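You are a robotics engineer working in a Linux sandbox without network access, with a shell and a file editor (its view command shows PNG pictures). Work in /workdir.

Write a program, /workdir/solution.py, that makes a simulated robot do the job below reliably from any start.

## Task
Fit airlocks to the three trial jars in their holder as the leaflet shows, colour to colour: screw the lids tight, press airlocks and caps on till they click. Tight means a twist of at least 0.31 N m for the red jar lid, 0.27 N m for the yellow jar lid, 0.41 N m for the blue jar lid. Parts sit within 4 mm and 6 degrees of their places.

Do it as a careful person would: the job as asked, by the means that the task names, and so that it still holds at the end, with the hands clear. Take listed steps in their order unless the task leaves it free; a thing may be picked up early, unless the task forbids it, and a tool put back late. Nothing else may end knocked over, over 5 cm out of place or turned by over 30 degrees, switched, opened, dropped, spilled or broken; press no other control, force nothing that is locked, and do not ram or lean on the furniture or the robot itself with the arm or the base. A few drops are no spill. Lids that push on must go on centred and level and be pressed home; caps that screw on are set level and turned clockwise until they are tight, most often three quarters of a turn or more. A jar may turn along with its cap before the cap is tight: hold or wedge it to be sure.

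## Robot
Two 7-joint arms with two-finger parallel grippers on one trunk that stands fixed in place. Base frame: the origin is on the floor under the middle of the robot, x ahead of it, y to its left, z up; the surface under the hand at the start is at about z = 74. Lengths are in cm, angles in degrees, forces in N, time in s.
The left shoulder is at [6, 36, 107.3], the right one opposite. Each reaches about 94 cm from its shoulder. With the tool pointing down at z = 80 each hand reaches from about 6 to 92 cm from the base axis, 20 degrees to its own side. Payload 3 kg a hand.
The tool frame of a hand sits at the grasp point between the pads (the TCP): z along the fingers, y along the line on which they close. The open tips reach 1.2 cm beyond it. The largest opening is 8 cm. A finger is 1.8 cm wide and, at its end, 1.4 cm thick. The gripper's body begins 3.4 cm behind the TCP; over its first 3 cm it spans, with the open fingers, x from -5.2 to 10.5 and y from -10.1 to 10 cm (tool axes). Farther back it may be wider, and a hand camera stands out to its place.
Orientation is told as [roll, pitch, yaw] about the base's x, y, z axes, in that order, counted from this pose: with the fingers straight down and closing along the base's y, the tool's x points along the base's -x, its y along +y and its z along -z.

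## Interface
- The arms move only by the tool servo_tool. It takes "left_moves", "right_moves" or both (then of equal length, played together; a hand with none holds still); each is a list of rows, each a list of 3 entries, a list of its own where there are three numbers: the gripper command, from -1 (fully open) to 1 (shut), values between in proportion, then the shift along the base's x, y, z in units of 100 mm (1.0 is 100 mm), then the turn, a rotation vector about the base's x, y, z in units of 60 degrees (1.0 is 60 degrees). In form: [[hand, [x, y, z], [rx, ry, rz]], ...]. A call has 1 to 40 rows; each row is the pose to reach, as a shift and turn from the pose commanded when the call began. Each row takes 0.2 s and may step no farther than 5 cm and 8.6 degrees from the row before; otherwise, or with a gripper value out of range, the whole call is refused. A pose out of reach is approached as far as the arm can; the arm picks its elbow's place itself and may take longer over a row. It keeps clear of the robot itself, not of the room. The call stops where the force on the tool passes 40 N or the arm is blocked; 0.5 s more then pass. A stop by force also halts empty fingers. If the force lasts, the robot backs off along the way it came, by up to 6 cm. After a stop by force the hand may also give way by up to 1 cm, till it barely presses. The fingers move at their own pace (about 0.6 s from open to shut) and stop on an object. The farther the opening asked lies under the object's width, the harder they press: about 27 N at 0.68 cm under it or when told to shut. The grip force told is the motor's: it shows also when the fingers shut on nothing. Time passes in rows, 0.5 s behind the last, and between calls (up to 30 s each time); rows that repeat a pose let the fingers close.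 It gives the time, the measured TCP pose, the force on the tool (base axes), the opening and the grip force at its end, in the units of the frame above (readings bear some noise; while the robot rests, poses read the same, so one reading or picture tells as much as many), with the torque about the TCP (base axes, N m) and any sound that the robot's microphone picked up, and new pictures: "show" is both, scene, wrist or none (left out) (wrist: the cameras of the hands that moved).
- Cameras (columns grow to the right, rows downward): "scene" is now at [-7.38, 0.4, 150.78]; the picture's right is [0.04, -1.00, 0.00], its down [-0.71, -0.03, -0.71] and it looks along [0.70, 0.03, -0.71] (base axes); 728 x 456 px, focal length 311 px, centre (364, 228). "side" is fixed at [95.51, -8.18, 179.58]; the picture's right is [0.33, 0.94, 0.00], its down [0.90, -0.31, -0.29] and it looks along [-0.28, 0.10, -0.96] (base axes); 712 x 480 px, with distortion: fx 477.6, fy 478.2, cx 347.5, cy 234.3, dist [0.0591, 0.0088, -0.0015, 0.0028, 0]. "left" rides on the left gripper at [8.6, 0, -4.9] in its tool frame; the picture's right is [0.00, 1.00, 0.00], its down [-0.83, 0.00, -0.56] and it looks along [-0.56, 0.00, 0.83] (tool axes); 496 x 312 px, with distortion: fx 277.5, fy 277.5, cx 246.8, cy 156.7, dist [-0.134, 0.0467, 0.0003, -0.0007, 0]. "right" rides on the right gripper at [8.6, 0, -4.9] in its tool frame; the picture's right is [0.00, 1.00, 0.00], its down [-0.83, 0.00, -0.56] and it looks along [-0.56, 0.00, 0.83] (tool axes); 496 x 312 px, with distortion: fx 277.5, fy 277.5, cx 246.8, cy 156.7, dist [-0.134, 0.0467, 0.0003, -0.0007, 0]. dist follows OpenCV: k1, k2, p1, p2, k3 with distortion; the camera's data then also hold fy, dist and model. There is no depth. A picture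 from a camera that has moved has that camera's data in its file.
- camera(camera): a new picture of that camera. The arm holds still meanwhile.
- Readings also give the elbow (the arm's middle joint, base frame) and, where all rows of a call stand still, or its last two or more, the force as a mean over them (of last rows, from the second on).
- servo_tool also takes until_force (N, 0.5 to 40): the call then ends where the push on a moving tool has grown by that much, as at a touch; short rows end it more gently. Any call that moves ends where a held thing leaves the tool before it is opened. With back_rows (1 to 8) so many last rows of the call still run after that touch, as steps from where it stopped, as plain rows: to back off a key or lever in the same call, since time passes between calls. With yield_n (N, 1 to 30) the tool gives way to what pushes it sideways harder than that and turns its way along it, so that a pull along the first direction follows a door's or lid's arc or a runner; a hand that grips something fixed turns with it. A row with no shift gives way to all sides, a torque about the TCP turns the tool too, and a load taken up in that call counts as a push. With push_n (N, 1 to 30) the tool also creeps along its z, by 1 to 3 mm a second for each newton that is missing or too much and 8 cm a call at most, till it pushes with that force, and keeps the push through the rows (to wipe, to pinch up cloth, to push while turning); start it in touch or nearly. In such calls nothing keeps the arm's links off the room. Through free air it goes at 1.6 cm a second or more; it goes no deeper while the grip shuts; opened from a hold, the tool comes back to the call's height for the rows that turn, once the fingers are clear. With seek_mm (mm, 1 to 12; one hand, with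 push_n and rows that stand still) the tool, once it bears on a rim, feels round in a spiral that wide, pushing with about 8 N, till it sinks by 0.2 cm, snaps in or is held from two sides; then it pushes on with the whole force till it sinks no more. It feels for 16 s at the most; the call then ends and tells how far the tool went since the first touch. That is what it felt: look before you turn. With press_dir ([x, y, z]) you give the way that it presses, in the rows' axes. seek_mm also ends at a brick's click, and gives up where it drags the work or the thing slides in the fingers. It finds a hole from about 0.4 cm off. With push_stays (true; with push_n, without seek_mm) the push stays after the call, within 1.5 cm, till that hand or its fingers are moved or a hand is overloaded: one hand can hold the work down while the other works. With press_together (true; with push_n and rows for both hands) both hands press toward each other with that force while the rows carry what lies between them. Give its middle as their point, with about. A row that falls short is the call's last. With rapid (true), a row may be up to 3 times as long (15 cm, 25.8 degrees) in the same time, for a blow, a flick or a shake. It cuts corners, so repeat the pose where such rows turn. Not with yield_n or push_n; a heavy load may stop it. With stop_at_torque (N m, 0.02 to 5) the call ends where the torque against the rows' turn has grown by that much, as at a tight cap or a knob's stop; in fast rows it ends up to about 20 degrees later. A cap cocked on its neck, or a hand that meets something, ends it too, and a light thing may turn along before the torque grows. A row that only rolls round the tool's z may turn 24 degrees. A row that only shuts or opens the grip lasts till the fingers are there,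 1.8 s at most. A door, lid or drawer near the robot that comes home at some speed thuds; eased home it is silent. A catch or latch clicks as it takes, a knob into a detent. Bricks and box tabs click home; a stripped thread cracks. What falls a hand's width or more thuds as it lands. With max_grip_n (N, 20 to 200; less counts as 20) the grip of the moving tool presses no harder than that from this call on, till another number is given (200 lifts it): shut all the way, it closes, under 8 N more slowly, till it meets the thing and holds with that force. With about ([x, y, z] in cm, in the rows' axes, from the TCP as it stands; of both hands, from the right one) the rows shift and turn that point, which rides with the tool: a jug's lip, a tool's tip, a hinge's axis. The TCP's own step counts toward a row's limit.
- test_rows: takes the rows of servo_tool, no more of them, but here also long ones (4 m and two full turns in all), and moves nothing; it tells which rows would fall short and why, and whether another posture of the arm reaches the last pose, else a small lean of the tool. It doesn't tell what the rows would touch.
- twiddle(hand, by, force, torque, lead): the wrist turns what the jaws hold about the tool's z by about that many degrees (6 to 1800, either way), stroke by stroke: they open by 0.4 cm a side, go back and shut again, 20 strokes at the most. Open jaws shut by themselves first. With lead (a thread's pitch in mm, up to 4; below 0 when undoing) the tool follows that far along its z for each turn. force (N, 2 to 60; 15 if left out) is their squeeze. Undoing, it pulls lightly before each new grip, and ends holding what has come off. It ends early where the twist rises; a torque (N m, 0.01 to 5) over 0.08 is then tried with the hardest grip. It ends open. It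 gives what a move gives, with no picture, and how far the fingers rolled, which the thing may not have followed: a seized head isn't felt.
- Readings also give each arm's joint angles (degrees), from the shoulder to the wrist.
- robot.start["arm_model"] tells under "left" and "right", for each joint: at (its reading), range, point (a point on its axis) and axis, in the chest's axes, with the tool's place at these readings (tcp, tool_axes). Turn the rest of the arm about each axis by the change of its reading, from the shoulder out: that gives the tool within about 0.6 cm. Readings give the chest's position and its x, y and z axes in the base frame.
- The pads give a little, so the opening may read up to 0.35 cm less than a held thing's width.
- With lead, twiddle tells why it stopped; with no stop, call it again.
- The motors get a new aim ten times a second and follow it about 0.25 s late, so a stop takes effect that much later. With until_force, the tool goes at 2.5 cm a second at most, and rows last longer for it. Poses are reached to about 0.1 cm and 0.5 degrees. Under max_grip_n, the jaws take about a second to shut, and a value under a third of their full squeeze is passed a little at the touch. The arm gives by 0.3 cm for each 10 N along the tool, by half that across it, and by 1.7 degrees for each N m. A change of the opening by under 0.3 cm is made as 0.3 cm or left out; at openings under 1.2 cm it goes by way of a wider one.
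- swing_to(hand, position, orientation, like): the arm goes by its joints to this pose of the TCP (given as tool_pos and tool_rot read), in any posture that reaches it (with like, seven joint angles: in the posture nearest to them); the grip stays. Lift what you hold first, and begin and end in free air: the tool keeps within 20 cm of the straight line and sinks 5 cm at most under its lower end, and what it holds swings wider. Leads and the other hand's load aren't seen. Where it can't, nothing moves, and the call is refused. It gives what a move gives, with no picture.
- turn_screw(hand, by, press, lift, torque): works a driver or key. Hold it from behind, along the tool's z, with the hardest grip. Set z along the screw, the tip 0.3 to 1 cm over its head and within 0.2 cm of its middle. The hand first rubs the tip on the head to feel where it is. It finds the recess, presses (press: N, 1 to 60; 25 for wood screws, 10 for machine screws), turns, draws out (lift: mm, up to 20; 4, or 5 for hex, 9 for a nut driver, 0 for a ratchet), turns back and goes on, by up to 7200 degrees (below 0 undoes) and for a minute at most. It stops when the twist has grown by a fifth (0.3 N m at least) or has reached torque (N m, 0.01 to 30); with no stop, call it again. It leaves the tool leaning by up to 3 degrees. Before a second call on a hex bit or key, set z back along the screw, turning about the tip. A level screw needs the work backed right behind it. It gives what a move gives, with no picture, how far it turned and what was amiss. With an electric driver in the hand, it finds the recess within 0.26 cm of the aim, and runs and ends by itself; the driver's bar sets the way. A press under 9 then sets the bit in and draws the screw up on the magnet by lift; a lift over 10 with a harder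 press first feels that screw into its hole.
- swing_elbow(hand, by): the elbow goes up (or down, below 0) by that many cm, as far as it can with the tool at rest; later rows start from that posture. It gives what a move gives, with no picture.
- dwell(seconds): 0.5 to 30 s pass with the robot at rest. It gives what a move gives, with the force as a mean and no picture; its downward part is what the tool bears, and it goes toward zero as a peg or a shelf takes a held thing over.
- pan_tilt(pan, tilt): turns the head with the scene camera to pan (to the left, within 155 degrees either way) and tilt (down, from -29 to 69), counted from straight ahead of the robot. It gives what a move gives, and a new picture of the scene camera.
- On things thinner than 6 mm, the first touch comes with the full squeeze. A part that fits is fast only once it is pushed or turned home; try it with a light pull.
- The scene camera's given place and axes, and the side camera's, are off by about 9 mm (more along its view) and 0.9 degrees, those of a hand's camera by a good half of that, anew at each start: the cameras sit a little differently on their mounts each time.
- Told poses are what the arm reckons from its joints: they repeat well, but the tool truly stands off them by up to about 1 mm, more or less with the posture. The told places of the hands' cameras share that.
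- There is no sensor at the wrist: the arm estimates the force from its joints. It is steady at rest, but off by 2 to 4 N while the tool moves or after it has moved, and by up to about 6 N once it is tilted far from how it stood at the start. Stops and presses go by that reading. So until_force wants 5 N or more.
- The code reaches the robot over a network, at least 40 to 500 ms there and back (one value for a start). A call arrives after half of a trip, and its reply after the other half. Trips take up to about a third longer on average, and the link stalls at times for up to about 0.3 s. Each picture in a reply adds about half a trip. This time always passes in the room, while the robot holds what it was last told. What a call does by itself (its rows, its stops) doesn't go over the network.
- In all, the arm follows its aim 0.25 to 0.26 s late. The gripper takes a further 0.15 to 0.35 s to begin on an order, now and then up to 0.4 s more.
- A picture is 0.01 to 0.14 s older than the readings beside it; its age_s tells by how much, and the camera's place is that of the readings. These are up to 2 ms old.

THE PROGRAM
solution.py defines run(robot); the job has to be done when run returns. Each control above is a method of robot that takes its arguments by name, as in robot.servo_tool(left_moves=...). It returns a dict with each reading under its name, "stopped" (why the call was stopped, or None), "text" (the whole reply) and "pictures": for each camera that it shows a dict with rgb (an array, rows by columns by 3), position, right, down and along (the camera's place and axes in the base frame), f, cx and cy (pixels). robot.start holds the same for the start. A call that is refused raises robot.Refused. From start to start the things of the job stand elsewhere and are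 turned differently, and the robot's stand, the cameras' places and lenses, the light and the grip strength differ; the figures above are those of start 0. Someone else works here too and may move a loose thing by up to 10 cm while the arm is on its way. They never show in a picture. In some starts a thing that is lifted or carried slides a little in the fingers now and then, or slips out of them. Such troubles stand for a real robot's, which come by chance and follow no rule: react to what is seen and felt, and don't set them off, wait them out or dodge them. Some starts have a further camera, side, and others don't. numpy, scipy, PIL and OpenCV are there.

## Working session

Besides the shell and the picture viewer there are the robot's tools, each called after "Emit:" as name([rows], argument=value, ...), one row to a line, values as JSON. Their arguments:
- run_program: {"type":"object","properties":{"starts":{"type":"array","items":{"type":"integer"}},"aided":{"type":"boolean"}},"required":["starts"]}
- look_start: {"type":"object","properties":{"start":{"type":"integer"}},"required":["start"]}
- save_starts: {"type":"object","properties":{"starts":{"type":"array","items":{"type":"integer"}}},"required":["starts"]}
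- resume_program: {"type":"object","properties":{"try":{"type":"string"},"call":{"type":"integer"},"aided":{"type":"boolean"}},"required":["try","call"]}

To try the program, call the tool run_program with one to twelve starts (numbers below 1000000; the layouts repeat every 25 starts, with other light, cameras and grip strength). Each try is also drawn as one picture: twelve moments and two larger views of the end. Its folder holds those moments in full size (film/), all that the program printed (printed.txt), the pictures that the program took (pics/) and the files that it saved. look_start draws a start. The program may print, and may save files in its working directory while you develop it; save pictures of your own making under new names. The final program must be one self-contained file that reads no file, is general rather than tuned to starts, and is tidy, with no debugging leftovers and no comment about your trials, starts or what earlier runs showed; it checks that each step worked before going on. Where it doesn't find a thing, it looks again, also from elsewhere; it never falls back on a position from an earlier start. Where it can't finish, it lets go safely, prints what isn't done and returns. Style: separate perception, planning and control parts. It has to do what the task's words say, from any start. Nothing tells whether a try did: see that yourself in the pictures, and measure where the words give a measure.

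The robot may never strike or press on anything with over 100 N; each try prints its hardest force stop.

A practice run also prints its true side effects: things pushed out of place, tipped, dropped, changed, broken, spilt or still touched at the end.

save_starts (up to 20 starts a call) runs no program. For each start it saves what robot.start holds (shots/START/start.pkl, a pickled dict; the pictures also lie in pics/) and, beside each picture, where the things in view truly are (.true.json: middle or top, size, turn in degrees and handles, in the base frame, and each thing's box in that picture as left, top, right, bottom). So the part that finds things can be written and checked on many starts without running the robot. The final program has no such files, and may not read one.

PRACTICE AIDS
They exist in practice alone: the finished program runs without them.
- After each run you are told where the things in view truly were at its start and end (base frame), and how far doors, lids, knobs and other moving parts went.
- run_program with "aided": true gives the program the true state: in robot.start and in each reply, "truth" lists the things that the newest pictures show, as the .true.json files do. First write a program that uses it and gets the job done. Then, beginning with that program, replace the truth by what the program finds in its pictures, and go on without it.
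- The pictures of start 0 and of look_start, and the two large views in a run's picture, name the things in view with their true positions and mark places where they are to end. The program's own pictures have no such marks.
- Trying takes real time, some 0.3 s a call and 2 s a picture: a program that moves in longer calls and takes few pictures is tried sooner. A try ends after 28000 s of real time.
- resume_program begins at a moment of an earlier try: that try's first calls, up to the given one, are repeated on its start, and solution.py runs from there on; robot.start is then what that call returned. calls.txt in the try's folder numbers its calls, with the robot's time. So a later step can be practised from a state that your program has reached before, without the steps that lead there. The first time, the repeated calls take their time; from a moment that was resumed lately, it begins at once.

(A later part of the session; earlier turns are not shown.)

```bash
cd /workdir && cat src/7_control.py src/8_cell.py
```

```text
# ======================================================================== control: one arm

class Mishap(Exception):
    """A step did not go as planned; the message tells what was seen or felt."""


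class Lost(Mishap):
    """A part isn't where it was; it is likely to lie near the given place."""

    def __init__(self, message, place):
        super().__init__(message)
        self.place = place


class Link:
    """The robot's controls, its latest readings and whether it has heard a click."""

    def __init__(self, robot):
        self.robot, self.reading, self.clicked = robot, robot.start, False

    def call(self, control, **arguments):
        try:
            reply = getattr(self.robot, control)(**arguments)
        except self.robot.Refused as refusal:
            raise Mishap(f"{control} was refused: {refusal}") from None
        self.reading = {**self.reading, **reply}
        self.clicked |= any(sound in str(reply.get("heard")) for sound in ("click", "snap"))
        return reply


def paced(length):
    """The shares of a way, so many full rows long, at which its rows end. They shorten toward the end."""
    shares, left = [], length
    while left > 0.33:
        left -= min(1, 0.18 + 0.45 * left)
        shares.append(1 - left / length)
    return shares + [1.0]


class Arm:
    """Moves one hand. Every move is reckoned from the measured pose."""

    def __init__(self, link, side):
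        self.link, self.side = link, side
        self.kinematics = Kinematics(link.robot.start, side)
        self.camera = Camera()
        self.command = -1.0
        self.held = None  # the part between the fingers, in the tool's frame
        self.width = 0.0  # of that part, as the jaws found it
        self.source = None  # the stance at which it was taken

    def read(self, name):
        return np.array(self.link.reading[f"{self.side}_{name}"], float)

    @property
    def position(self):
        return self.read("tool_pos")

    @property
    def rot(self):
        return Rot.from_euler("xyz", self.read("tool_rot"), degrees=True).as_matrix() @ TOOL_DOWN

    @property
    def joints(self):
        return np.radians(self.read("joint angles"))

    @property
    def opening(self):
        return float(self.read("grip_width"))

    @property
    def load(self):
        """The held part, where it is now."""
        return self.held.in_world(self.position, self.rot)

    @property
    def grasp(self):
        axes = frame_along(self.held.axis)
        return Grasp(-self.held.centre @ axes, axes.T, self.width)

    def play(self, shifts, spins, **options):
        rows = [[self.command, (shift / 10).tolist(), (spin / 60).tolist()] for shift, spin in zip(shifts, spins)]
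        reply = self.link.call("servo_tool", **{f"{self.side}_moves": rows}, **options)
        self.check_load()
        return reply

    def check_load(self):
        if self.held and self.opening < min(self.width - 1.5, self.width / 2):
            part, self.held = self.held, None
            raise Lost(f"the {part} slipped out of the {self.side} hand", self.position)

    def move(self, position, rot=None, **options):
        """Goes along a straight line through free air."""
        shift = position - self.position
        spin = np.zeros(3) if rot is None else Rot.from_matrix(rot @ self.rot.T).as_rotvec(degrees=True)
        shares = paced(max(np.linalg.norm(shift) / 4.5, np.linalg.norm(spin) / 8))
        reply = self.play(np.outer(shares, shift), np.outer(shares, spin), **options)
        if np.linalg.norm(self.position - position) > 1.5 or "force" in str(reply["stopped"]):
            raise Mishap(f"the {self.side} hand fell short: {reply['stopped']}")

    def feel(self, position, force, step=0.5):
        """Creeps toward a point till the push has grown by a force; gives how far it stopped short."""
        shift = position - self.position
        shares = np.linspace(0, 1, int(np.clip(np.linalg.norm(shift) / step, 0, 39)) + 2)[1:]
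        reply = self.play(np.outer(shares, shift), np.outer(shares, np.zeros(3)), until_force=force)
        short = position - self.position
        if not reply["stopped"] and np.linalg.norm(short) > 0.25:  # it still pushes, if with less than that force
            self.play(-short[None], np.zeros((1, 3)))
        return float(np.linalg.norm(short))

    def roll(self, degrees, **options):
        """Turns the tool about its own z."""
        shares = np.linspace(0, 1, int(abs(degrees) / 20) + 2)[1:]
        self.play(np.outer(shares, np.zeros(3)), np.outer(shares, degrees * self.rot[:, 2]), **options)

    def swing(self, joints, splits=3):
        """Goes to a posture by the joints; where that is refused, by halves, and the shortest ways by rows."""
        (position,), (rot,) = self.kinematics.forward(joints)[:2]
        with warnings.catch_warnings(action="ignore"):
            orientation = Rot.from_matrix(rot @ TOOL_DOWN).as_euler("xyz", degrees=True)
        try:
            reply = self.link.call("swing_to", hand=self.side, position=position.tolist(),
                                   orientation=orientation.tolist(), like=np.degrees(joints).tolist())
        except Mishap:
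            if not splits:
                return self.move(position, rot)
            self.swing((self.joints + joints) / 2, splits - 1)
            return self.swing(joints, splits - 1)
        self.check_load()
        if np.linalg.norm(self.position - position) > 2:
            raise Mishap(f"the {self.side} arm's swing fell short: {reply['stopped']}")

    def hold_still(self, **options):
        return self.play(np.zeros((1, 3)), np.zeros((1, 3)), **options)

    def open(self, opening=8.0):
        self.held = None
        if abs(self.command - (1 - opening / 4)) > 0.01:
            self.command = float(1 - opening / 4)
            self.hold_still()

    def shut(self, width):
        """Closes the jaws, which are to stop on something of about that width."""
        self.command = 1.0
        stopped = self.hold_still()["stopped"]
        self.width = self.opening
        if stopped or not -0.65 < self.width - width < 0.45:
            raise Mishap(f"the {self.side} jaws stopped at {self.width:.2f} cm instead of {width:.2f} cm")

    def look(self):
        picture = self.hold_still(show="wrist")["pictures"][self.side]
        return View(picture, self.camera, (self.position, self.rot), self.opening)


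# ======================================================================== control: getting about and looking

# Views of the right hand, mirrored for the left: target in the holder's frame, heading, lean, distance.
OVERVIEW = (((0, 0, 1.8), -60, -10, 29), ((0, 0, 1.8), 0, -15, 30), ((15, -6, -2), 0, 3, 35),
            ((0, 0, 1.8), 70, 10, 31), ((0, 0, 1.8), 150, -25, 31), ((14, -30, -2), 170, -28, 34),
            ((18, -24, -2), 65, 8, 35), ((20, -27, -2), 0, 0, 36), ((-3, -28, -2), 0, -10, 36))


class Cell:
    """The two arms at the bench."""

    def __init__(self, robot):
        self.link = Link(robot)
        self.arms = {side: Arm(self.link, side) for side in SIDES}
        self.models = {side: arm.kinematics for side, arm in self.arms.items()}
        self.head = Camera()
        self.bench = None

    def room(self, but=None):
        return Room(self.bench, [part for part in self.bench.parts if part is not but]) if self.bench else UnseenRoom()

    def travel(self, arm, position, rot, joints=None):
        """Rises, swings across and comes down to a pose."""
        if joints is None:
            (joints,), (strain,) = arm.kinematics.solve(position, rot)
            if np.isinf(strain):
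                raise Mishap(f"the {arm.side} hand can't reach {position.round()}")
        near = np.linalg.norm(position - arm.position) < 2.5 and np.abs(joints - arm.joints).max() < 0.3
        if not near:
            points = np.vstack([PALM_POINTS, finger_points(arm.opening)] + ([arm.held.hull()] if arm.held else []))
            stops, free = plan_way(arm.kinematics, self.room(), (arm.position, arm.rot, arm.joints),
                                   (position, rot, joints), points)
            if free < 0.5:
                raise Mishap(f"no clear way for the {arm.side} hand to {position.round()}")
            rise = arm.kinematics.forward(stops[0])[0][0, 2] - arm.position[2]
            if rise > 0.7:
                arm.move(arm.position + rise * UP)
            for stop in stops[1:]:
                arm.swing(stop)
        if near or np.linalg.norm(position - arm.position) > 0.3:
            arm.move(position, rot)

    def park(self, arm):
        if np.linalg.norm(arm.position - PARKING[arm.side]) > 3:
            self.travel(arm, PARKING[arm.side], tool_axes(0))

    def alone(self, side):
        """An arm, once the other one is out of its way."""
        for other in self.arms.values():
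            if other.side != side:
                self.park(other)
        return self.arms[side]

    def stand_by(self, stance):
        """Takes the stance's arm to where its way in begins."""
        arm = self.alone(stance.side)
        self.travel(arm, stance.position + stance.back, stance.rot, stance.joints)
        return arm

    def spot_holder(self):
        """The holder, roughly, from the head's camera."""
        for arm in self.arms.values():
            self.park(arm)
        for pan, tilt in ((0, 45), (0, 36), (20, 42), (-20, 42)):
            view = View(self.link.call("pan_tilt", pan=pan, tilt=tilt)["pictures"]["scene"], self.head)
            holder = find_fixture([view], "wood", HOLDER_SIZE, TABLE + MAT_SIZE[2] + HOLDER_SIZE[2] / 2,
                                  grid(np.arange(35, 95), np.arange(-45, 45)), upright_rots(-90, 90, 10), 8)
            if holder and holder.rating > LIKELY:
                return holder
        raise Mishap("the holder isn't to be seen")

    def overview(self, holder, aside):
        """Pictures of the whole bench from both hands, their headings turned aside by some degrees."""
        views = []
        for side, sign in SIDES.items():
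            arm = self.alone(side)
            arm.open()
            for target, heading, lean, distance in OVERVIEW:
                rot = holder.rot @ tool_axes(aside - sign * heading, lean)
                with suppress(Mishap):
                    self.travel(arm, viewing_pose(holder.world(np.multiply(target, [1, -sign, 1])), rot, distance), rot)
                    views.append(arm.look())
        return views

    def look_round(self, target, headings=(0, 90, 180, 270), lean=-8, distance=27):
        """Yields pictures of a spot from several sides, with the hand that is nearer to it as far as that will do."""
        arms = sorted(self.arms.values(), key=lambda arm: np.linalg.norm(arm.position - target))
        for heading in headings:
            stances = (plan_look({arm.side: arm.kinematics}, self.room(), target, heading, lean, distance) for arm in arms)
            stance = next(filter(None, stances), None)
            if stance:
                with suppress(Mishap):
                    arm = self.stand_by(stance)
                    arm.open()
                    yield arm.look()

    def survey(self, aside=0):
        """Finds the fixtures and checks the stacks; forgets the loose parts. Gives the pictures."""
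        holder = self.bench.holder if self.bench and not aside else self.spot_holder()
        views = self.overview(holder, aside)
        if len(views) < len(OVERVIEW):
            raise Mishap("too few pictures of the bench could be taken")
        if self.bench:
            self.bench.loose = []
            follow_holder(self.bench, holder, views)
            for colour in COLOURS:
                review_stack(self.bench, colour, views)
        else:
            calibrate(holder, views)
            self.bench = find_fixtures(views, holder) if holder.rating > SURE else None
        if not self.bench:
            raise Mishap("the holder, the mat, the rack and the leaflet weren't all made out")
        return views
```

```bash
cd /workdir && grep -h "feel 7 short" runs/02[1235]_*/dev.txt | grep airlock | awk '{for(i=1;i<=NF;i++) if($i=="short") s=$(i+1); print s, $NF}' | awk '{ if ($1>0.8) {f++; printf "%s/%s ", $1,$2} else ok++} END {print "\nok",ok,"fail",f}'; for d in runs/02[1235]_*; do n=$(grep "feel 7 short" $d/dev.txt | awk '{for(i=1;i<=NF;i++) if($i=="short") s=$(i+1); if (s>1.2) c++} END {print c+0}'); [ $n -gt 0 ] && echo -n "$d:$n "; done; echo; cat t30.py | head -40
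```

```text
2.34/t2 2.33/t2 2.34/t2 2.32/t2 2.34/t1 2.31/t2 2.17/t3 2.19/t3 1.98/t1 1.99/t0 2.26/t25 2.18/t1 2.18/t1 2.16/t3 2.14/t3 2.16/t3 2.13/t3 2.14/t4 2.12/t8 2.14/t8 2.13/t8 2.15/t8 2.07/t1 2.08/t0 2.07/t0 1.99/t0 2.09/t0 2.40/t16 2.42/t19 2.42/t20 2.33/t23 1.81/t26 1.71/t31 
ok 114 fail 33
runs/021_start106:6 runs/021_start114:4 runs/021_start115:3 runs/021_start117:3 runs/021_start119:5 runs/021_start120:3 runs/022_start116:4 runs/022_start118:1 runs/022_start140:1 runs/022_start150:52 runs/023_start127:4 runs/023_start135:1 runs/023_start137:2 runs/023_start175:4 runs/025_start134:5 runs/025_start138:1 runs/025_start145:6 
import glob,re,collections
rows=[]
for d in sorted(glob.glob('runs/019_*')+glob.glob('runs/02[1235-9]_*')+glob.glob('runs/03*')):
    try: lines=open(d+'/dev.txt').read().split('\n')
    except: continue
    cur=None;k=0
    for l in lines:
        m=re.search(r'PLAN [\d.]+s (\w+) (\w+) -> (\w+) .* w([\d.]+) off \[(.*)\] slant (\d+) lean (\d+)',l)
        if m: cur=dict(run=d[5:8]+'/'+d[14:],kind=m[2],w=m[4],off=' '.join(m[5].split()),slant=m[6],lean=m[7],got=False,res='',moved=None); continue
        if cur and ' shut ' in l and not cur['got']: cur['got']=True; k+=1; cur['k']=k; cur['t']=l.split()[1]; rows.append(cur)
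        if cur and cur['got']:
            m=re.search(r' held v.* moved \[(.*)\] ([\d.]+)',l)
            if m:
                v=[float(x) for x in m[1].split()]; s=sum(x*x for x in v)**.5
                if s>.35 or float(m[2])>5: cur['res']+=f' slid {s:.1f}/{m[2]}'
            if 'slipped' in l: cur['res']+=' DROP'
            if 'TIGHTEN' in l: cur=None
print(collections.Counter(r['kind'] for r in rows))
for r in rows:
    if r['res']: print(r['run'],'#',r['k'],r['t'],r['kind'],'w',r['w'],'off',r['off'],'slant',r['slant'],'lean',r['lean'],r['res'])
print(collections.Counter((r['w'],r['off'],int(r['slant'])+int(r['lean'])>75) for r in rows if r['kind']=='airlock').most_common())
```

```bash
cd /workdir && cat src/6_plan.py
```

```text
# ======================================================================== planning: grasps

SIDES = {"left": 1, "right": -1}
PARKING = {side: np.array([36.0, 56.0 * sign, 108.0]) for side, sign in SIDES.items()}
HOVER = 2.5  # how far over a rim a part is held to be lined up
SPOTS = {(x, sign * y): cost for sign in (-1, 1) for x, y, cost in (  # to put parts aside, in the holder's frame
    (-1, 27, 0), (8, 27, 0), (-1, 22, 0.1), (8, 21, 0.2), (-15, 28, 0.4), (-15, 19, 0.4), (-16, 9, 0.8), (-17, 37, 1))}


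@dataclass(eq=False)
class Grasp:
    """The tool's pose in the frame of a part."""
    offset: np.ndarray
    rot: np.ndarray
    width: float
    cost: float = 0.0
    spread: float = 0.0  # how much wider the jaws have to be to get round the part


def across(kind, height, slant, side=-1, short=0.0, cost=0.0):
    """Jaws across a part, the tool slanted from its axis, the camera toward its top (1) or its foot (-1)."""
    z = -turn(Y, slant) @ UP
    return Grasp(height * UP + short * X, np.column_stack([np.cross(side * Y, z), side * Y, z]), 2 * kind.widest, cost)


def lengthwise(height, short, width, skew, lean, side, cost):
    """Jaws on the two ends of a part, turned from its axis by the skew and leaning about their closing line."""
    axes = turn(X, skew) @ turn(UP, lean) @ np.column_stack([np.cross(side * UP, -X), side * UP, -X])
    return Grasp(height * UP + short * X, axes, width, cost)


def skewed(grasp, degrees):
    """A grasp with the jaws turned about the tool's z; as they close, they turn the part square."""
    a = np.radians(abs(degrees))
    return replace(grasp, rot=grasp.rot @ turn(UP, degrees), cost=grasp.cost + a * 2.5,
                   spread=grasp.width * (1 / np.cos(a) - 1) + 1.8 * np.tan(a))


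def clear_of(kind, grasps):
    body = Part.at(kind, "white", np.zeros(3), UP)
    return [grasp for grasp in grasps if body.distance(PALM_POINTS @ grasp.rot.T + grasp.offset).min() > 0.3]


def slants(most, step):
    return [(slant, side) for slant in np.arange(0, most + 1, step) for side in (-1, 1) if slant or side < 0]


@cache
def fitting_grasps(kind):
    """The ways to hold a part from which it can be fitted; the hand's camera has to see what matters."""
    if kind is JAR:
        found = [across(kind, t, slant, side, 0, slant / 200 + 0.15 * (side > 0) + abs(t - 2.3) / 5)
                 for t in (2.3, 2.8) for slant, side in slants(90, 15)]
    elif kind is AIRLOCK:
        found = [across(kind, t, slant, side, short, abs(slant - 30) / 100 + abs(t - 2.4) / 10 + short / 3)
                 for t in (2.4, 1.0) for slant, side in slants(90, 10) for short in (0, 0.6) if side < 0]
    elif kind is FLOAT:
        found = [across(kind, t, slant, side, short, slant / 200 + 0.1 * (side > 0) + abs(t - 1.7) / 5 + short / 4)
                 for t in (1.7, 1.2) for slant, side in slants(90, 10) for short in (0, 0.4, 0.7) if slant or not short]
    else:
        found = [across(kind, 1.4 - kind.half, 0)]
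    return clear_of(kind, found)


@cache
def moving_grasps(kind):
    """The ways to hold a part that do for getting it out of a tight place."""
    if kind in (LID, CAP):
        return [across(kind, 1.4 - kind.half + slant / 100, slant, side, short, slant / 60 + short / 2)
                for slant, side in slants(40, 10) for short in (0, 0.4)]
    heights = {JAR: (2.3, 0, -2.3, -4.2), AIRLOCK: (3.3, 1.5, -0.8), FLOAT: (1.5, 0.8, 0, -0.8, -1.5)}[kind]
    found = [across(kind, t, slant, side, short, abs(t) / kind.half / 3 + short / 3)
             for t in heights for slant, side in slants(150, 10) for short in (0.3, 0.7)]
    leans = list(product(range(-50, 51, 10), (-1, 1)))
    if kind is AIRLOCK:
        found += [replace(across(kind, -3.4, slant, side, 0.3, 1.0), width=0.9) for slant, side in slants(170, 10) if slant > 60]
        found += [skewed(grasp, degrees) for grasp in found if grasp.offset[0] < 0.5 for degrees in (-25, 25)]
        found += [lengthwise(0.85, 1.8, 6.1, skew, 0, side, 1.0) for skew in (-8, 0, 8) for side in (-1, 1)]
        found += [replace(lengthwise(0.85, 1.6, 6.1, skew, lean, side, 1.3), spread=0.7) for skew in (-15, 15) for lean, side in leans]
        found += [lengthwise(1.1, 0.5, 6.5, skew, lean, side, 0.8) for skew in (-30, 30) for lean, side in leans]
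    if kind is FLOAT:
        found += [lengthwise(0, short, 3.3 + abs(skew) / 35, skew, 0, side, 0.3 + abs(skew) / 40)
                  for short in (0.35, 0.75) for skew in (-20, 0, 20) for side in (-1, 1)]
    return clear_of(kind, found)


@dataclass
class Stance:
    """A pose of the tool at a part, the way back from it, and the arm and the posture that reach it."""
    grasp: Grasp
    position: np.ndarray
    rot: np.ndarray
    back: np.ndarray
    cost: float
    opening: float = 0.0
    side: str = None
    joints: np.ndarray = None


def stack(stances, *names):
    return (np.array([getattr(stance, name) for stance in stances]) for name in names)


def with_room(room, stances):
    """Those stances that the open hand can come down to, each with its opening and the cost of tight room."""
    positions, rots, backs = stack(stances, "position", "rot", "back")
    widths = np.array([stance.grasp.width + stance.grasp.spread for stance in stances])
    openings, worth = widths.copy(), np.full(len(stances), -np.inf)
    for gap, loss in ((0.35, 0.45), (0.8, 0.0)):
        opening = np.minimum(widths + 2 * gap, 8.0)
        free = np.where(np.isfinite(worth) | (gap < 0.5), np.inf, 0)
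        for share, lift in ((0, 0), (0.5, 0), (1, 0), (1, 4), (1, 9)):
            k = np.nonzero(free > 0.03)[0]
            if len(k):
                at = positions[k] + share * backs[k] + lift * UP
                free[k] = np.minimum(free[k], room.hand_room(at, rots[k], opening[k]))
        better = (free > 0.03) & (free - loss > worth)
        openings[better], worth[better] = opening[better], free[better] - loss
    return [replace(stance, opening=opening, cost=stance.cost + 0.4 * (1.5 - free) ** 2)
            for stance, opening, free in zip(stances, openings, worth) if np.isfinite(free)]


def within_reach(side, kinematics, room, stances):
    """Those stances that an arm reaches, each with its posture and the cost of its strain."""
    positions, rots, backs = stack(stances, "position", "rot", "back")
    joints, strain = kinematics.solve(positions, rots)
    before, reached = kinematics.track(joints, positions + backs, rots, 10, False)
    links = np.minimum(room.link_room(kinematics, joints), room.link_room(kinematics, before))
    margin = np.minimum(kinematics.margin(joints), kinematics.margin(before))
    apart = np.linalg.norm((positions - PARKING[side] * [1, -1, 1])[:, :2], axis=1) > 33
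    cramped = ramp(kinematics.links(before)[:, 2, 0], 28, 18)  # the wrist comes near the trunk
    costs = np.where(reached & apart & (links > 0.5) & (margin > 4), strain + 0.1 * (3 - links) + cramped, np.inf)
    return [replace(stance, side=side, joints=q, cost=stance.cost + cost)
            for stance, q, cost in zip(stances, joints, costs) if np.isfinite(cost)]


def best_stance(arms, room, stances, further=lambda stance: 0.0, slack=0.5):
    """A cheap stance that one of the arms can take, counting the cost of what follows from it."""
    stances, best = sorted(stances, key=lambda stance: stance.cost), None
    for first in range(0, len(stances), 200):
        if best and stances[first].cost + slack > best.cost:
            break
        roomy = [stance for stance in with_room(room, stances[first:first + 200]) if not best or stance.cost < best.cost]
        reached = [stance for arm in arms.items() for stance in within_reach(*arm, room, roomy)] if roomy else []
        for stance in sorted(reached, key=lambda stance: stance.cost):
            if best and stance.cost + slack / 2 > best.cost:
                break
            stance.cost += further(stance)
            if stance.cost < (best.cost if best else np.inf):
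                best = stance
    return best


def spun(part, step):
    """The part's axes rolled about its axis, from where x is as steep as it can be."""
    lead = UP if abs(part.axis[2]) < 0.999 else X
    x = unit(lead - part.axis * (part.axis @ lead))
    return np.column_stack([x, np.cross(part.axis, x), part.axis]) @ turn(UP, np.arange(0, 360, step))


def from_above(part, grasps, cost=0.0):
    """The stances at a part that rests on the bench. Jaws that close level are preferred."""
    frames, found = spun(part, 15 if abs(part.axis[2]) > 0.95 else 7.5), []
    for grasp in grasps:
        positions, rots = part.centre + frames @ grasp.offset, frames @ grasp.rot
        lowest = placed(corners(*PALM[0]), positions, rots)[..., 2].min(1)
        found += [Stance(grasp, positions[k], rots[k], -4.5 * rots[k, :, 2], cost + grasp.cost + 3 * rots[k, 2, 1] ** 2)
                  for k in np.nonzero((rots[:, 2, 2] < -0.45) & (lowest > TABLE + 0.25))[0]]
    return found


def at_seat(seat, grasp):
    """The stances that hold a part at its seat. A float is let go as deep in its cup as the fingers allow."""
    frames, rise = spun(seat, 7.5), 0.0
    positions, rots = seat.centre + frames @ grasp.offset, frames @ grasp.rot
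    if seat.kind is FLOAT:
        rim = seat.centre[2] + TOUCH[FLOAT] - FLOAT.half
        rise = max(0.0, rim + 0.35 - placed(finger_points(grasp.width), positions, rots)[..., 2].min())
    return [Stance(grasp, position + rise * UP, rot, (TOUCH[seat.kind] - rise + HOVER) * UP, 0.3 * rise)
            for position, rot in zip(positions, rots) if rise < 3.7]


def set_down(bench, part, grasp):
    """The stances that hold a part just over a free spot, standing or with its top toward the robot."""
    kind, found = part.kind, []
    room = Room(bench, [other for other in bench.parts if other is not part])
    axes = [(UP, 0.0)] * (kind is not AIRLOCK)
    if kind.half > kind.widest:
        axes += [(turn(UP, heading) @ -bench.holder.rot[:, 0], 0.2 + abs(heading) / 150) for heading in range(-135, 181, 45)]
    for (spot, spot_cost), (axis, axis_cost) in product(SPOTS.items(), axes):
        centre = bench.holder.world(np.r_[spot, 0])
        centre[2] = bench.floors(centre)[0] + kind.reach_down(axis[2]) + 0.4
        there = Part.at(kind, part.colour, centre, axis)
        free = room.distance(there.hull()[None], 8)[0]
        if free > 2.5:
            found += from_above(there, [grasp], spot_cost + axis_cost + ramp(free, 8, 2.5))
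    return found


def plan_taking(arms, room, part, grasps, releases):
    """The best stance to take a part with a grasp from which one of its releases can be reached."""
    @cache
    def cost_of_release(grasp, side):
        stance = best_stance({side: arms[side]}, room, releases(grasp))
        return stance.cost if stance else np.inf

    return best_stance(arms, room, from_above(part, grasps), lambda stance: cost_of_release(stance.grasp, stance.side))


def walled_in(arms, bench, part):
    """Whether the stacks will leave no way to take a part by the time its turn comes."""
    kinds = list(SEATS)
    room = Room(bench, [bench.seat(kind, colour) for kind in kinds[:kinds.index(part.kind) + 1] for colour in COLOURS])
    grasps = fitting_grasps(CAP) if part.kind is CAP else moving_grasps(part.kind)
    return best_stance(arms, room, from_above(part, grasps), slack=np.inf) is None


def viewing_pose(target, rot, distance):
    return target - rot @ (LENS + distance * SIGHT)


def plan_look(arms, room, target, heading, lean, distance):
    """A stance from which a hand's camera looks at a point, about with a heading, a lean and from a distance."""
    stances, open_hand = [], Grasp(np.zeros(3), np.eye(3), 8.0)
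    for aside, more, scale in product(range(-40, 41, 20), (-15, 0, 15), (1, 1.25, 1.5)):
        rot = tool_axes(heading + aside, lean + more)
        position = viewing_pose(target, rot, distance * scale)
        sight = target - np.outer(np.arange(4, distance * scale), rot @ SIGHT)
        cost = abs(aside) / 80 + abs(more) / 100 + scale + 2 * (room.gap(sight[None], 1)[0] < 0.7)
        if room.gap(placed(PALM_POINTS, position[None], rot[None]), 2)[0] > 1.5:
            stances.append(Stance(open_hand, position, rot, np.zeros(3), cost))
    return best_stance(arms, room, stances)


# ======================================================================== planning: ways

def raised(kinematics, pose, heights):
    """Postures with the tool straight over a pose (position, rot, joints), at each height or as near as it gets."""
    position, rot, joints = pose
    above = position + np.outer(np.maximum(heights - position[2], 0), UP)
    q, reached = kinematics.track(np.tile(joints, (len(above), 1)), above, rot, 15, False)
    reached &= kinematics.margin(q) > min(3, kinematics.margin(joints))
    return q[np.maximum.accumulate(np.arange(len(q)) * reached)]


def swings(kinematics, first, last, count):
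    """The postures that split a swing so that the tool keeps near the straight line."""
    q = np.linspace(first, last, count + 1)
    positions, rots = kinematics.forward(q)[:2]
    return kinematics.track(q, np.linspace(positions[0], positions[-1], count + 1), rots, 8 * (count > 1), False)[0]


def swing_room(kinematics, room, stops, points):
    """How much room the arm and the points that ride on its tool have in the swings from stop to stop."""
    least = np.inf
    for first, last in pairwise(stops):
        q = np.linspace(first, last, 6 + int(np.abs(last - first).sum() * 5))
        positions, rots = kinematics.forward(q)[:2]
        off = np.linalg.norm(np.cross(positions - positions[0], unit(positions[-1] - positions[0] + 1e-6)), axis=1)
        if off.max() > 15 or positions[[0, -1], 2].min() - positions[:, 2].min() > 4:
            return -np.inf
        least = min(least, room.gap(placed(points, positions, rots), 3).min(), room.link_room(kinematics, q).min())
    return least


def plan_way(kinematics, room, start, end, points):
    """The postures of a way that rises from one pose, swings across and ends over another; and its room."""
    heights = np.arange(TABLE + 8, TABLE + 45, 4)
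    ends, best = list(zip(raised(kinematics, start, heights), raised(kinematics, end, heights))), (None, -np.inf)
    for count, (first, last) in product((1, 2, 4), ends):
        stops = swings(kinematics, first, last, count)
        free = swing_room(kinematics, room, stops, points)
        if free > best[1] + 0.2:
            best = stops, free
        if free > 2.5:
            return stops, free
    return best
```

```bash
cd /workdir && cat src/1_kit.py | sed -n 1,230p
```

```text
# ======================================================================== shapes

@dataclass(eq=False)
class Shape:
    """Points on a thing's edges. Each is part of its outline when one of its two faces is seen."""
    point: np.ndarray
    tangent: np.ndarray
    faces: np.ndarray
    outward: np.ndarray
    tone: np.ndarray  # how the thing looks inside that edge; "any" for glass and for creases

    def __add__(self, other):
        return Shape(*(np.concatenate([a, b]) for a, b in zip(vars(self).values(), vars(other).values())))

    def __getitem__(self, index):
        return Shape(*(values[index] for values in vars(self).values()))

    def moved(self, shift):
        return replace(self, point=self.point + shift)

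    def outline(self, centre, rots, eye):
        """For each of the rotations: its index, the outline's points, their normals and tones."""
        rays = ((eye - centre) @ rots)[:, None] - self.point
        seen = np.einsum("mnk,nfk->mnf", rays, self.faces) > 0
        which, k = np.nonzero(seen[..., 0] != seen[..., 1])
        normal = unit(np.cross(self.tangent[k], rays[which, k]))
        normal *= np.where(np.sum(normal * self.outward[k], 1) < 0, -1, 1)[:, None]
        points, normal = np.einsum("nij,snj->sni", rots[which], np.stack([self.point[k], normal]))
        return which, points + centre, normal, self.tone[k]


def lathe(tone, profile, step=0.4, solid=True):
    """A convex round body from its profile of (height, radius); a sleeve where it isn't solid."""
    def spin(pair, a):
        return np.column_stack([pair[1] * np.cos(a), pair[1] * np.sin(a), np.full(len(a), pair[0])])

    profile = np.array(profile, float)
    slopes = np.diff(profile, axis=0)
    normals = np.vstack([[-solid, 0], unit(slopes[:, ::-1] * [-1, 1]), [solid, 0]])
    pieces = []
    for k, circle in enumerate(profile):
        a = np.linspace(0, 2 * np.pi, max(6, int(2 * np.pi * circle[1] / step)), endpoint=False)
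        out = normals[k] + normals[k + 1] if solid else (2 * bool(k) - 1, 0)
        pieces.append((spin(circle, a), spin((0, 1), a + np.pi / 2),
                       np.stack([spin(normals[k], a), spin(normals[k + 1], a)], 1), spin(out, a)))
    a, half = np.arange(32) * np.pi / 16, np.pi / 32
    for start, slope, normal in zip(profile, slopes, normals[1:]):
        count = int(np.hypot(*slope) / step)
        pieces += [(spin(start + slope * (j + 0.5) / count, a), spin(unit(slope), a),
                    np.stack([spin(normal, a - half), spin(normal, a + half)], 1), spin(normal, a))
                   for j in range(count)]
    point, *rest = map(np.concatenate, zip(*pieces))
    return Shape(point, *rest, np.full(len(point), tone, "U6"))


def crease(height, radius, step=0.4):
    """The rim of an end face: it shows all round wherever that face is seen."""
    point = circles([(height, radius)], int(2 * np.pi * radius / step))
    outward = point * [1, 1, 0] / radius
    faces = np.tile([np.sign(height) * UP, 0 * UP], (len(point), 1, 1))
    return Shape(point, np.cross(UP, outward), faces, outward, np.full(len(point), "any", "U6"))


def block(tone, size, step=1.0):
    """A box about its middle."""
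    pieces = []
    for along, first, second in product(range(3), (-1, 1), (-1, 1)):
        tangent, a, b = np.roll(np.eye(3), -along, 0) * [[1], [first], [second]]
        count = max(1, int(size[along] / step))
        pieces += [(((k + 0.5) / count - 0.5) * size * tangent + (a + b) * size / 2, tangent, (a, b), a + b)
                   for k in range(count)]
    return Shape(*map(np.array, zip(*pieces)), np.full(len(pieces), tone, "U6"))


@dataclass(eq=False)
class Thing:
    shape: Shape
    centre: np.ndarray
    rot: np.ndarray
    rating: float = 0.0

    def world(self, points):
        return points @ self.rot.T + self.centre

    def local(self, points):
        return (points - self.centre) @ self.rot


# ======================================================================== the kit

COLOURS = ("red", "yellow", "blue")
TIGHT = {"red": 0.31, "yellow": 0.27, "blue": 0.41}  # N m
TABLE = 74.0
MAT_SIZE = np.array([25.9, 67.9, 1.0])
HOLDER_SIZE = np.array([10.4, 29.0, 3.6])
RACK_SIZE = np.array([2.8, 14.6, 2.4])
LEAFLET_SIZE = np.array([0.2, 42.0, 29.7])
LEAFLET_LEAN, WALL_BEHIND_LEAFLET = 29.5, 13.5
HOLE_RADIUS, HOLE_DEPTH = 2.94, 2.6
HOLES = {c: np.array([0.7, y, 1.8]) for c, y in zip(COLOURS, (9.5, 0.0, -9.5))}  # in the holder's frame
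DOT = -4.4 * X  # from a hole to its colour mark


def holder_shape():
    dots = (lathe(c, ((0, 0.9), (0.01, 0.9))).moved(hole + DOT) for c, hole in HOLES.items())
    return sum(dots, block("wood", HOLDER_SIZE))


@dataclass(frozen=True, eq=False)
class Kind:
    """A round part. Profiles are (height over its middle, radius), as it stands when fitted."""
    name: str
    profile: tuple
    marks: tuple  # what shows of it: (tone, or None for its colour; profile; whether solid)
    rims: tuple
    patch: float  # the size of its coloured patch
    likely: float  # the rating from which it counts as seen
    anchor: float = 0.0  # the height at which that patch is centred

    @cache
    def shape(self, colour, step=0.4):
        first, *rest = (lathe(tone or colour, profile, step, solid) for tone, profile, solid in self.marks)
        return sum(rest + [crease(*rim, step) for rim in self.rims], first)

    @property
    def half(self):
        return self.profile[-1][0]

    @property
    def widest(self):
        return max(radius for _, radius in self.profile)

    def reach_down(self, axis_z):
        """How far its lowest point lies under its middle, by the z of its axis."""
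        height, radius = np.transpose(self.profile)
        axis_z = np.asarray(axis_z)[..., None]
        return np.max(radius * np.sqrt(np.clip(1 - axis_z ** 2, 0, 1)) - height * axis_z, -1)


GLASS = ((-5.4, 2.5), (-5.1, 2.8), (3.0, 2.8), (4.0, 2.3), (5.4, 2.3))
JAR = Kind("jar", GLASS, marks=((None, ((-0.88, 2.84), (1.68, 2.84)), False), ("any", GLASS, True)),
           rims=(), patch=3.5, likely=0.38, anchor=0.4)
LID = Kind("lid", ((-0.95, 2.75), (0.65, 2.75), (0.66, 0.95), (0.95, 0.95)),
           marks=((None, ((-0.85, 2.72), (0.54, 2.72)), True), ("black", ((0.63, 0.945), (0.93, 0.945)), True)),
           rims=((0.56, 2.7),), patch=4.5, likely=0.45)
AIRLOCK = Kind("airlock", ((-3.9, 0.45), (-2.2, 0.45), (-1.7, 1.65), (3.9, 1.65)),
               marks=((None, ((-3.85, 0.43), (-2.2, 0.43)), True),
                      (None, ((-2.2, 0.6), (-1.65, 1.63), (-1.5, 1.63)), True),
                      ("any", ((-2.2, 0.6), (-1.65, 1.63), (3.86, 1.63)), True)),
               rims=(), patch=1.8, likely=0.3, anchor=-1.9)
FLOAT = Kind("float", ((-1.65, 1.05), (1.65, 1.05)), marks=((None, ((-1.6, 1.06), (1.63, 1.06)), True),),
             rims=((1.63, 1.05), (-1.6, 1.02)), patch=1.8, likely=0.5)
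CAP = Kind("cap", ((-0.6, 1.95), (0.6, 1.95)), marks=((None, ((-0.56, 1.93), (0.56, 1.93)), True),),
           rims=((0.57, 1.92),), patch=3.2, likely=0.45)
SEATS = {JAR: 2.8, LID: 8.0, AIRLOCK: 11.0, FLOAT: 12.2, CAP: 14.6}  # fitted middles, over the holder's top
TOUCH = {JAR: 2.6, LID: 1.15, AIRLOCK: 1.85, FLOAT: 4.35, CAP: 0.9}  # how far over its seat a part meets a rim


@dataclass(eq=False)
class Part(Thing):
    kind: Kind = None
    colour: str = None
    upright: float = 0.0  # the evidence that its axis points to its closed end

    @classmethod
    def at(cls, kind, colour, centre, axis):
        return cls(kind.shape(colour), np.array(centre, float), frame_along(unit(axis)), 0.0, kind, colour)

    @property
    def axis(self):
        return self.rot[:, 2]

    @property
    def seen(self):
        return self.rating > self.kind.likely

    def along(self, height):
        return self.centre + height * self.axis

    def distance(self, points):
        """How far the points lie outside of it; below 0 inside."""
        local = self.local(points)
        radius, height = np.hypot(local[..., 0], local[..., 1]), local[..., 2]
        near = np.inf
        for (low, first), (high, second) in pairwise(self.kind.profile):
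            out, over = radius - max(first, second), np.maximum(low - height, height - high)
            near = np.minimum(near, np.where((out > 0) & (over > 0), np.hypot(out, over), np.maximum(out, over)))
        return near

    def hull(self, margin=0.0):
        return self.world(circles([(t + np.sign(t) * margin, r + margin) for t, r in self.kind.profile], 16))

    def flipped(self):
        """End for end, with its colour in the same place."""
        return replace(self, centre=self.along(2 * self.kind.anchor), rot=self.rot * [1, -1, -1], upright=-self.upright)

    def in_tool(self, position, rot):
        return replace(self, centre=(self.centre - position) @ rot, rot=rot.T @ self.rot)

    def in_world(self, position, rot):
        return replace(self, centre=rot @ self.centre + position, rot=rot @ self.rot)

    def __str__(self):
        return f"{self.colour} {self.kind.name}"


# ======================================================================== the hand

# Boxes (low corner, high corner) in the tool frame; a finger's y counts from its pad.
FINGER = np.array([[[-0.9, 0, 0.3], [0.9, 1.6, 1.2]], [[-0.9, 0, -0.9], [0.9, 2.0, 0.3]],
                   [[-1.1, 0, -3.4], [1.1, 2.6, -0.9]]])
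PALM = np.array([[[-2.2, -10.1, -7.0], [2.2, 10.1, -3.4]], [[-3.2, -10.3, -14.5], [3.2, 10.3, -7.0]],
                 [[-5.3, -1.8, -7.6], [-2.2, 1.8, -4.0]], [[7.8, -1.5, -7.8], [11.1, 1.5, -4.2]],
                 [[2.2, -0.8, -8.2], [8.0, 0.8, -6.0]], [[-4.6, -4.6, -20.0], [4.6, 4.6, -10.5]]])
LENS, SIGHT = np.array([8.6, 0, -4.9]), unit([-0.56, 0, 0.83])


def finger_boxes(opening):
    one = FINGER + opening / 2 * Y
    return np.concatenate([one, np.sort(one * [1, -1, 1], axis=1)])


def pad_shape(opening):
    """The tip and the back of each black pad, on the side that faces the camera."""
    tips = [((0.88, side * (opening / 2 + y), 0.93), Y, UP) for side in (-1, 1) for y in np.linspace(0.25, 0.7, 6)]
    backs = [((0.88, side * (opening / 2 + 0.92), z), UP, side * Y) for side in (-1, 1) for z in np.linspace(0, 0.7, 6)]
    point, tangent, outward = map(np.array, zip(*tips, *backs))
    return Shape(point, tangent, np.tile([X, 0 * X], (len(point), 1, 1)), outward, np.full(len(point), "black"))
```

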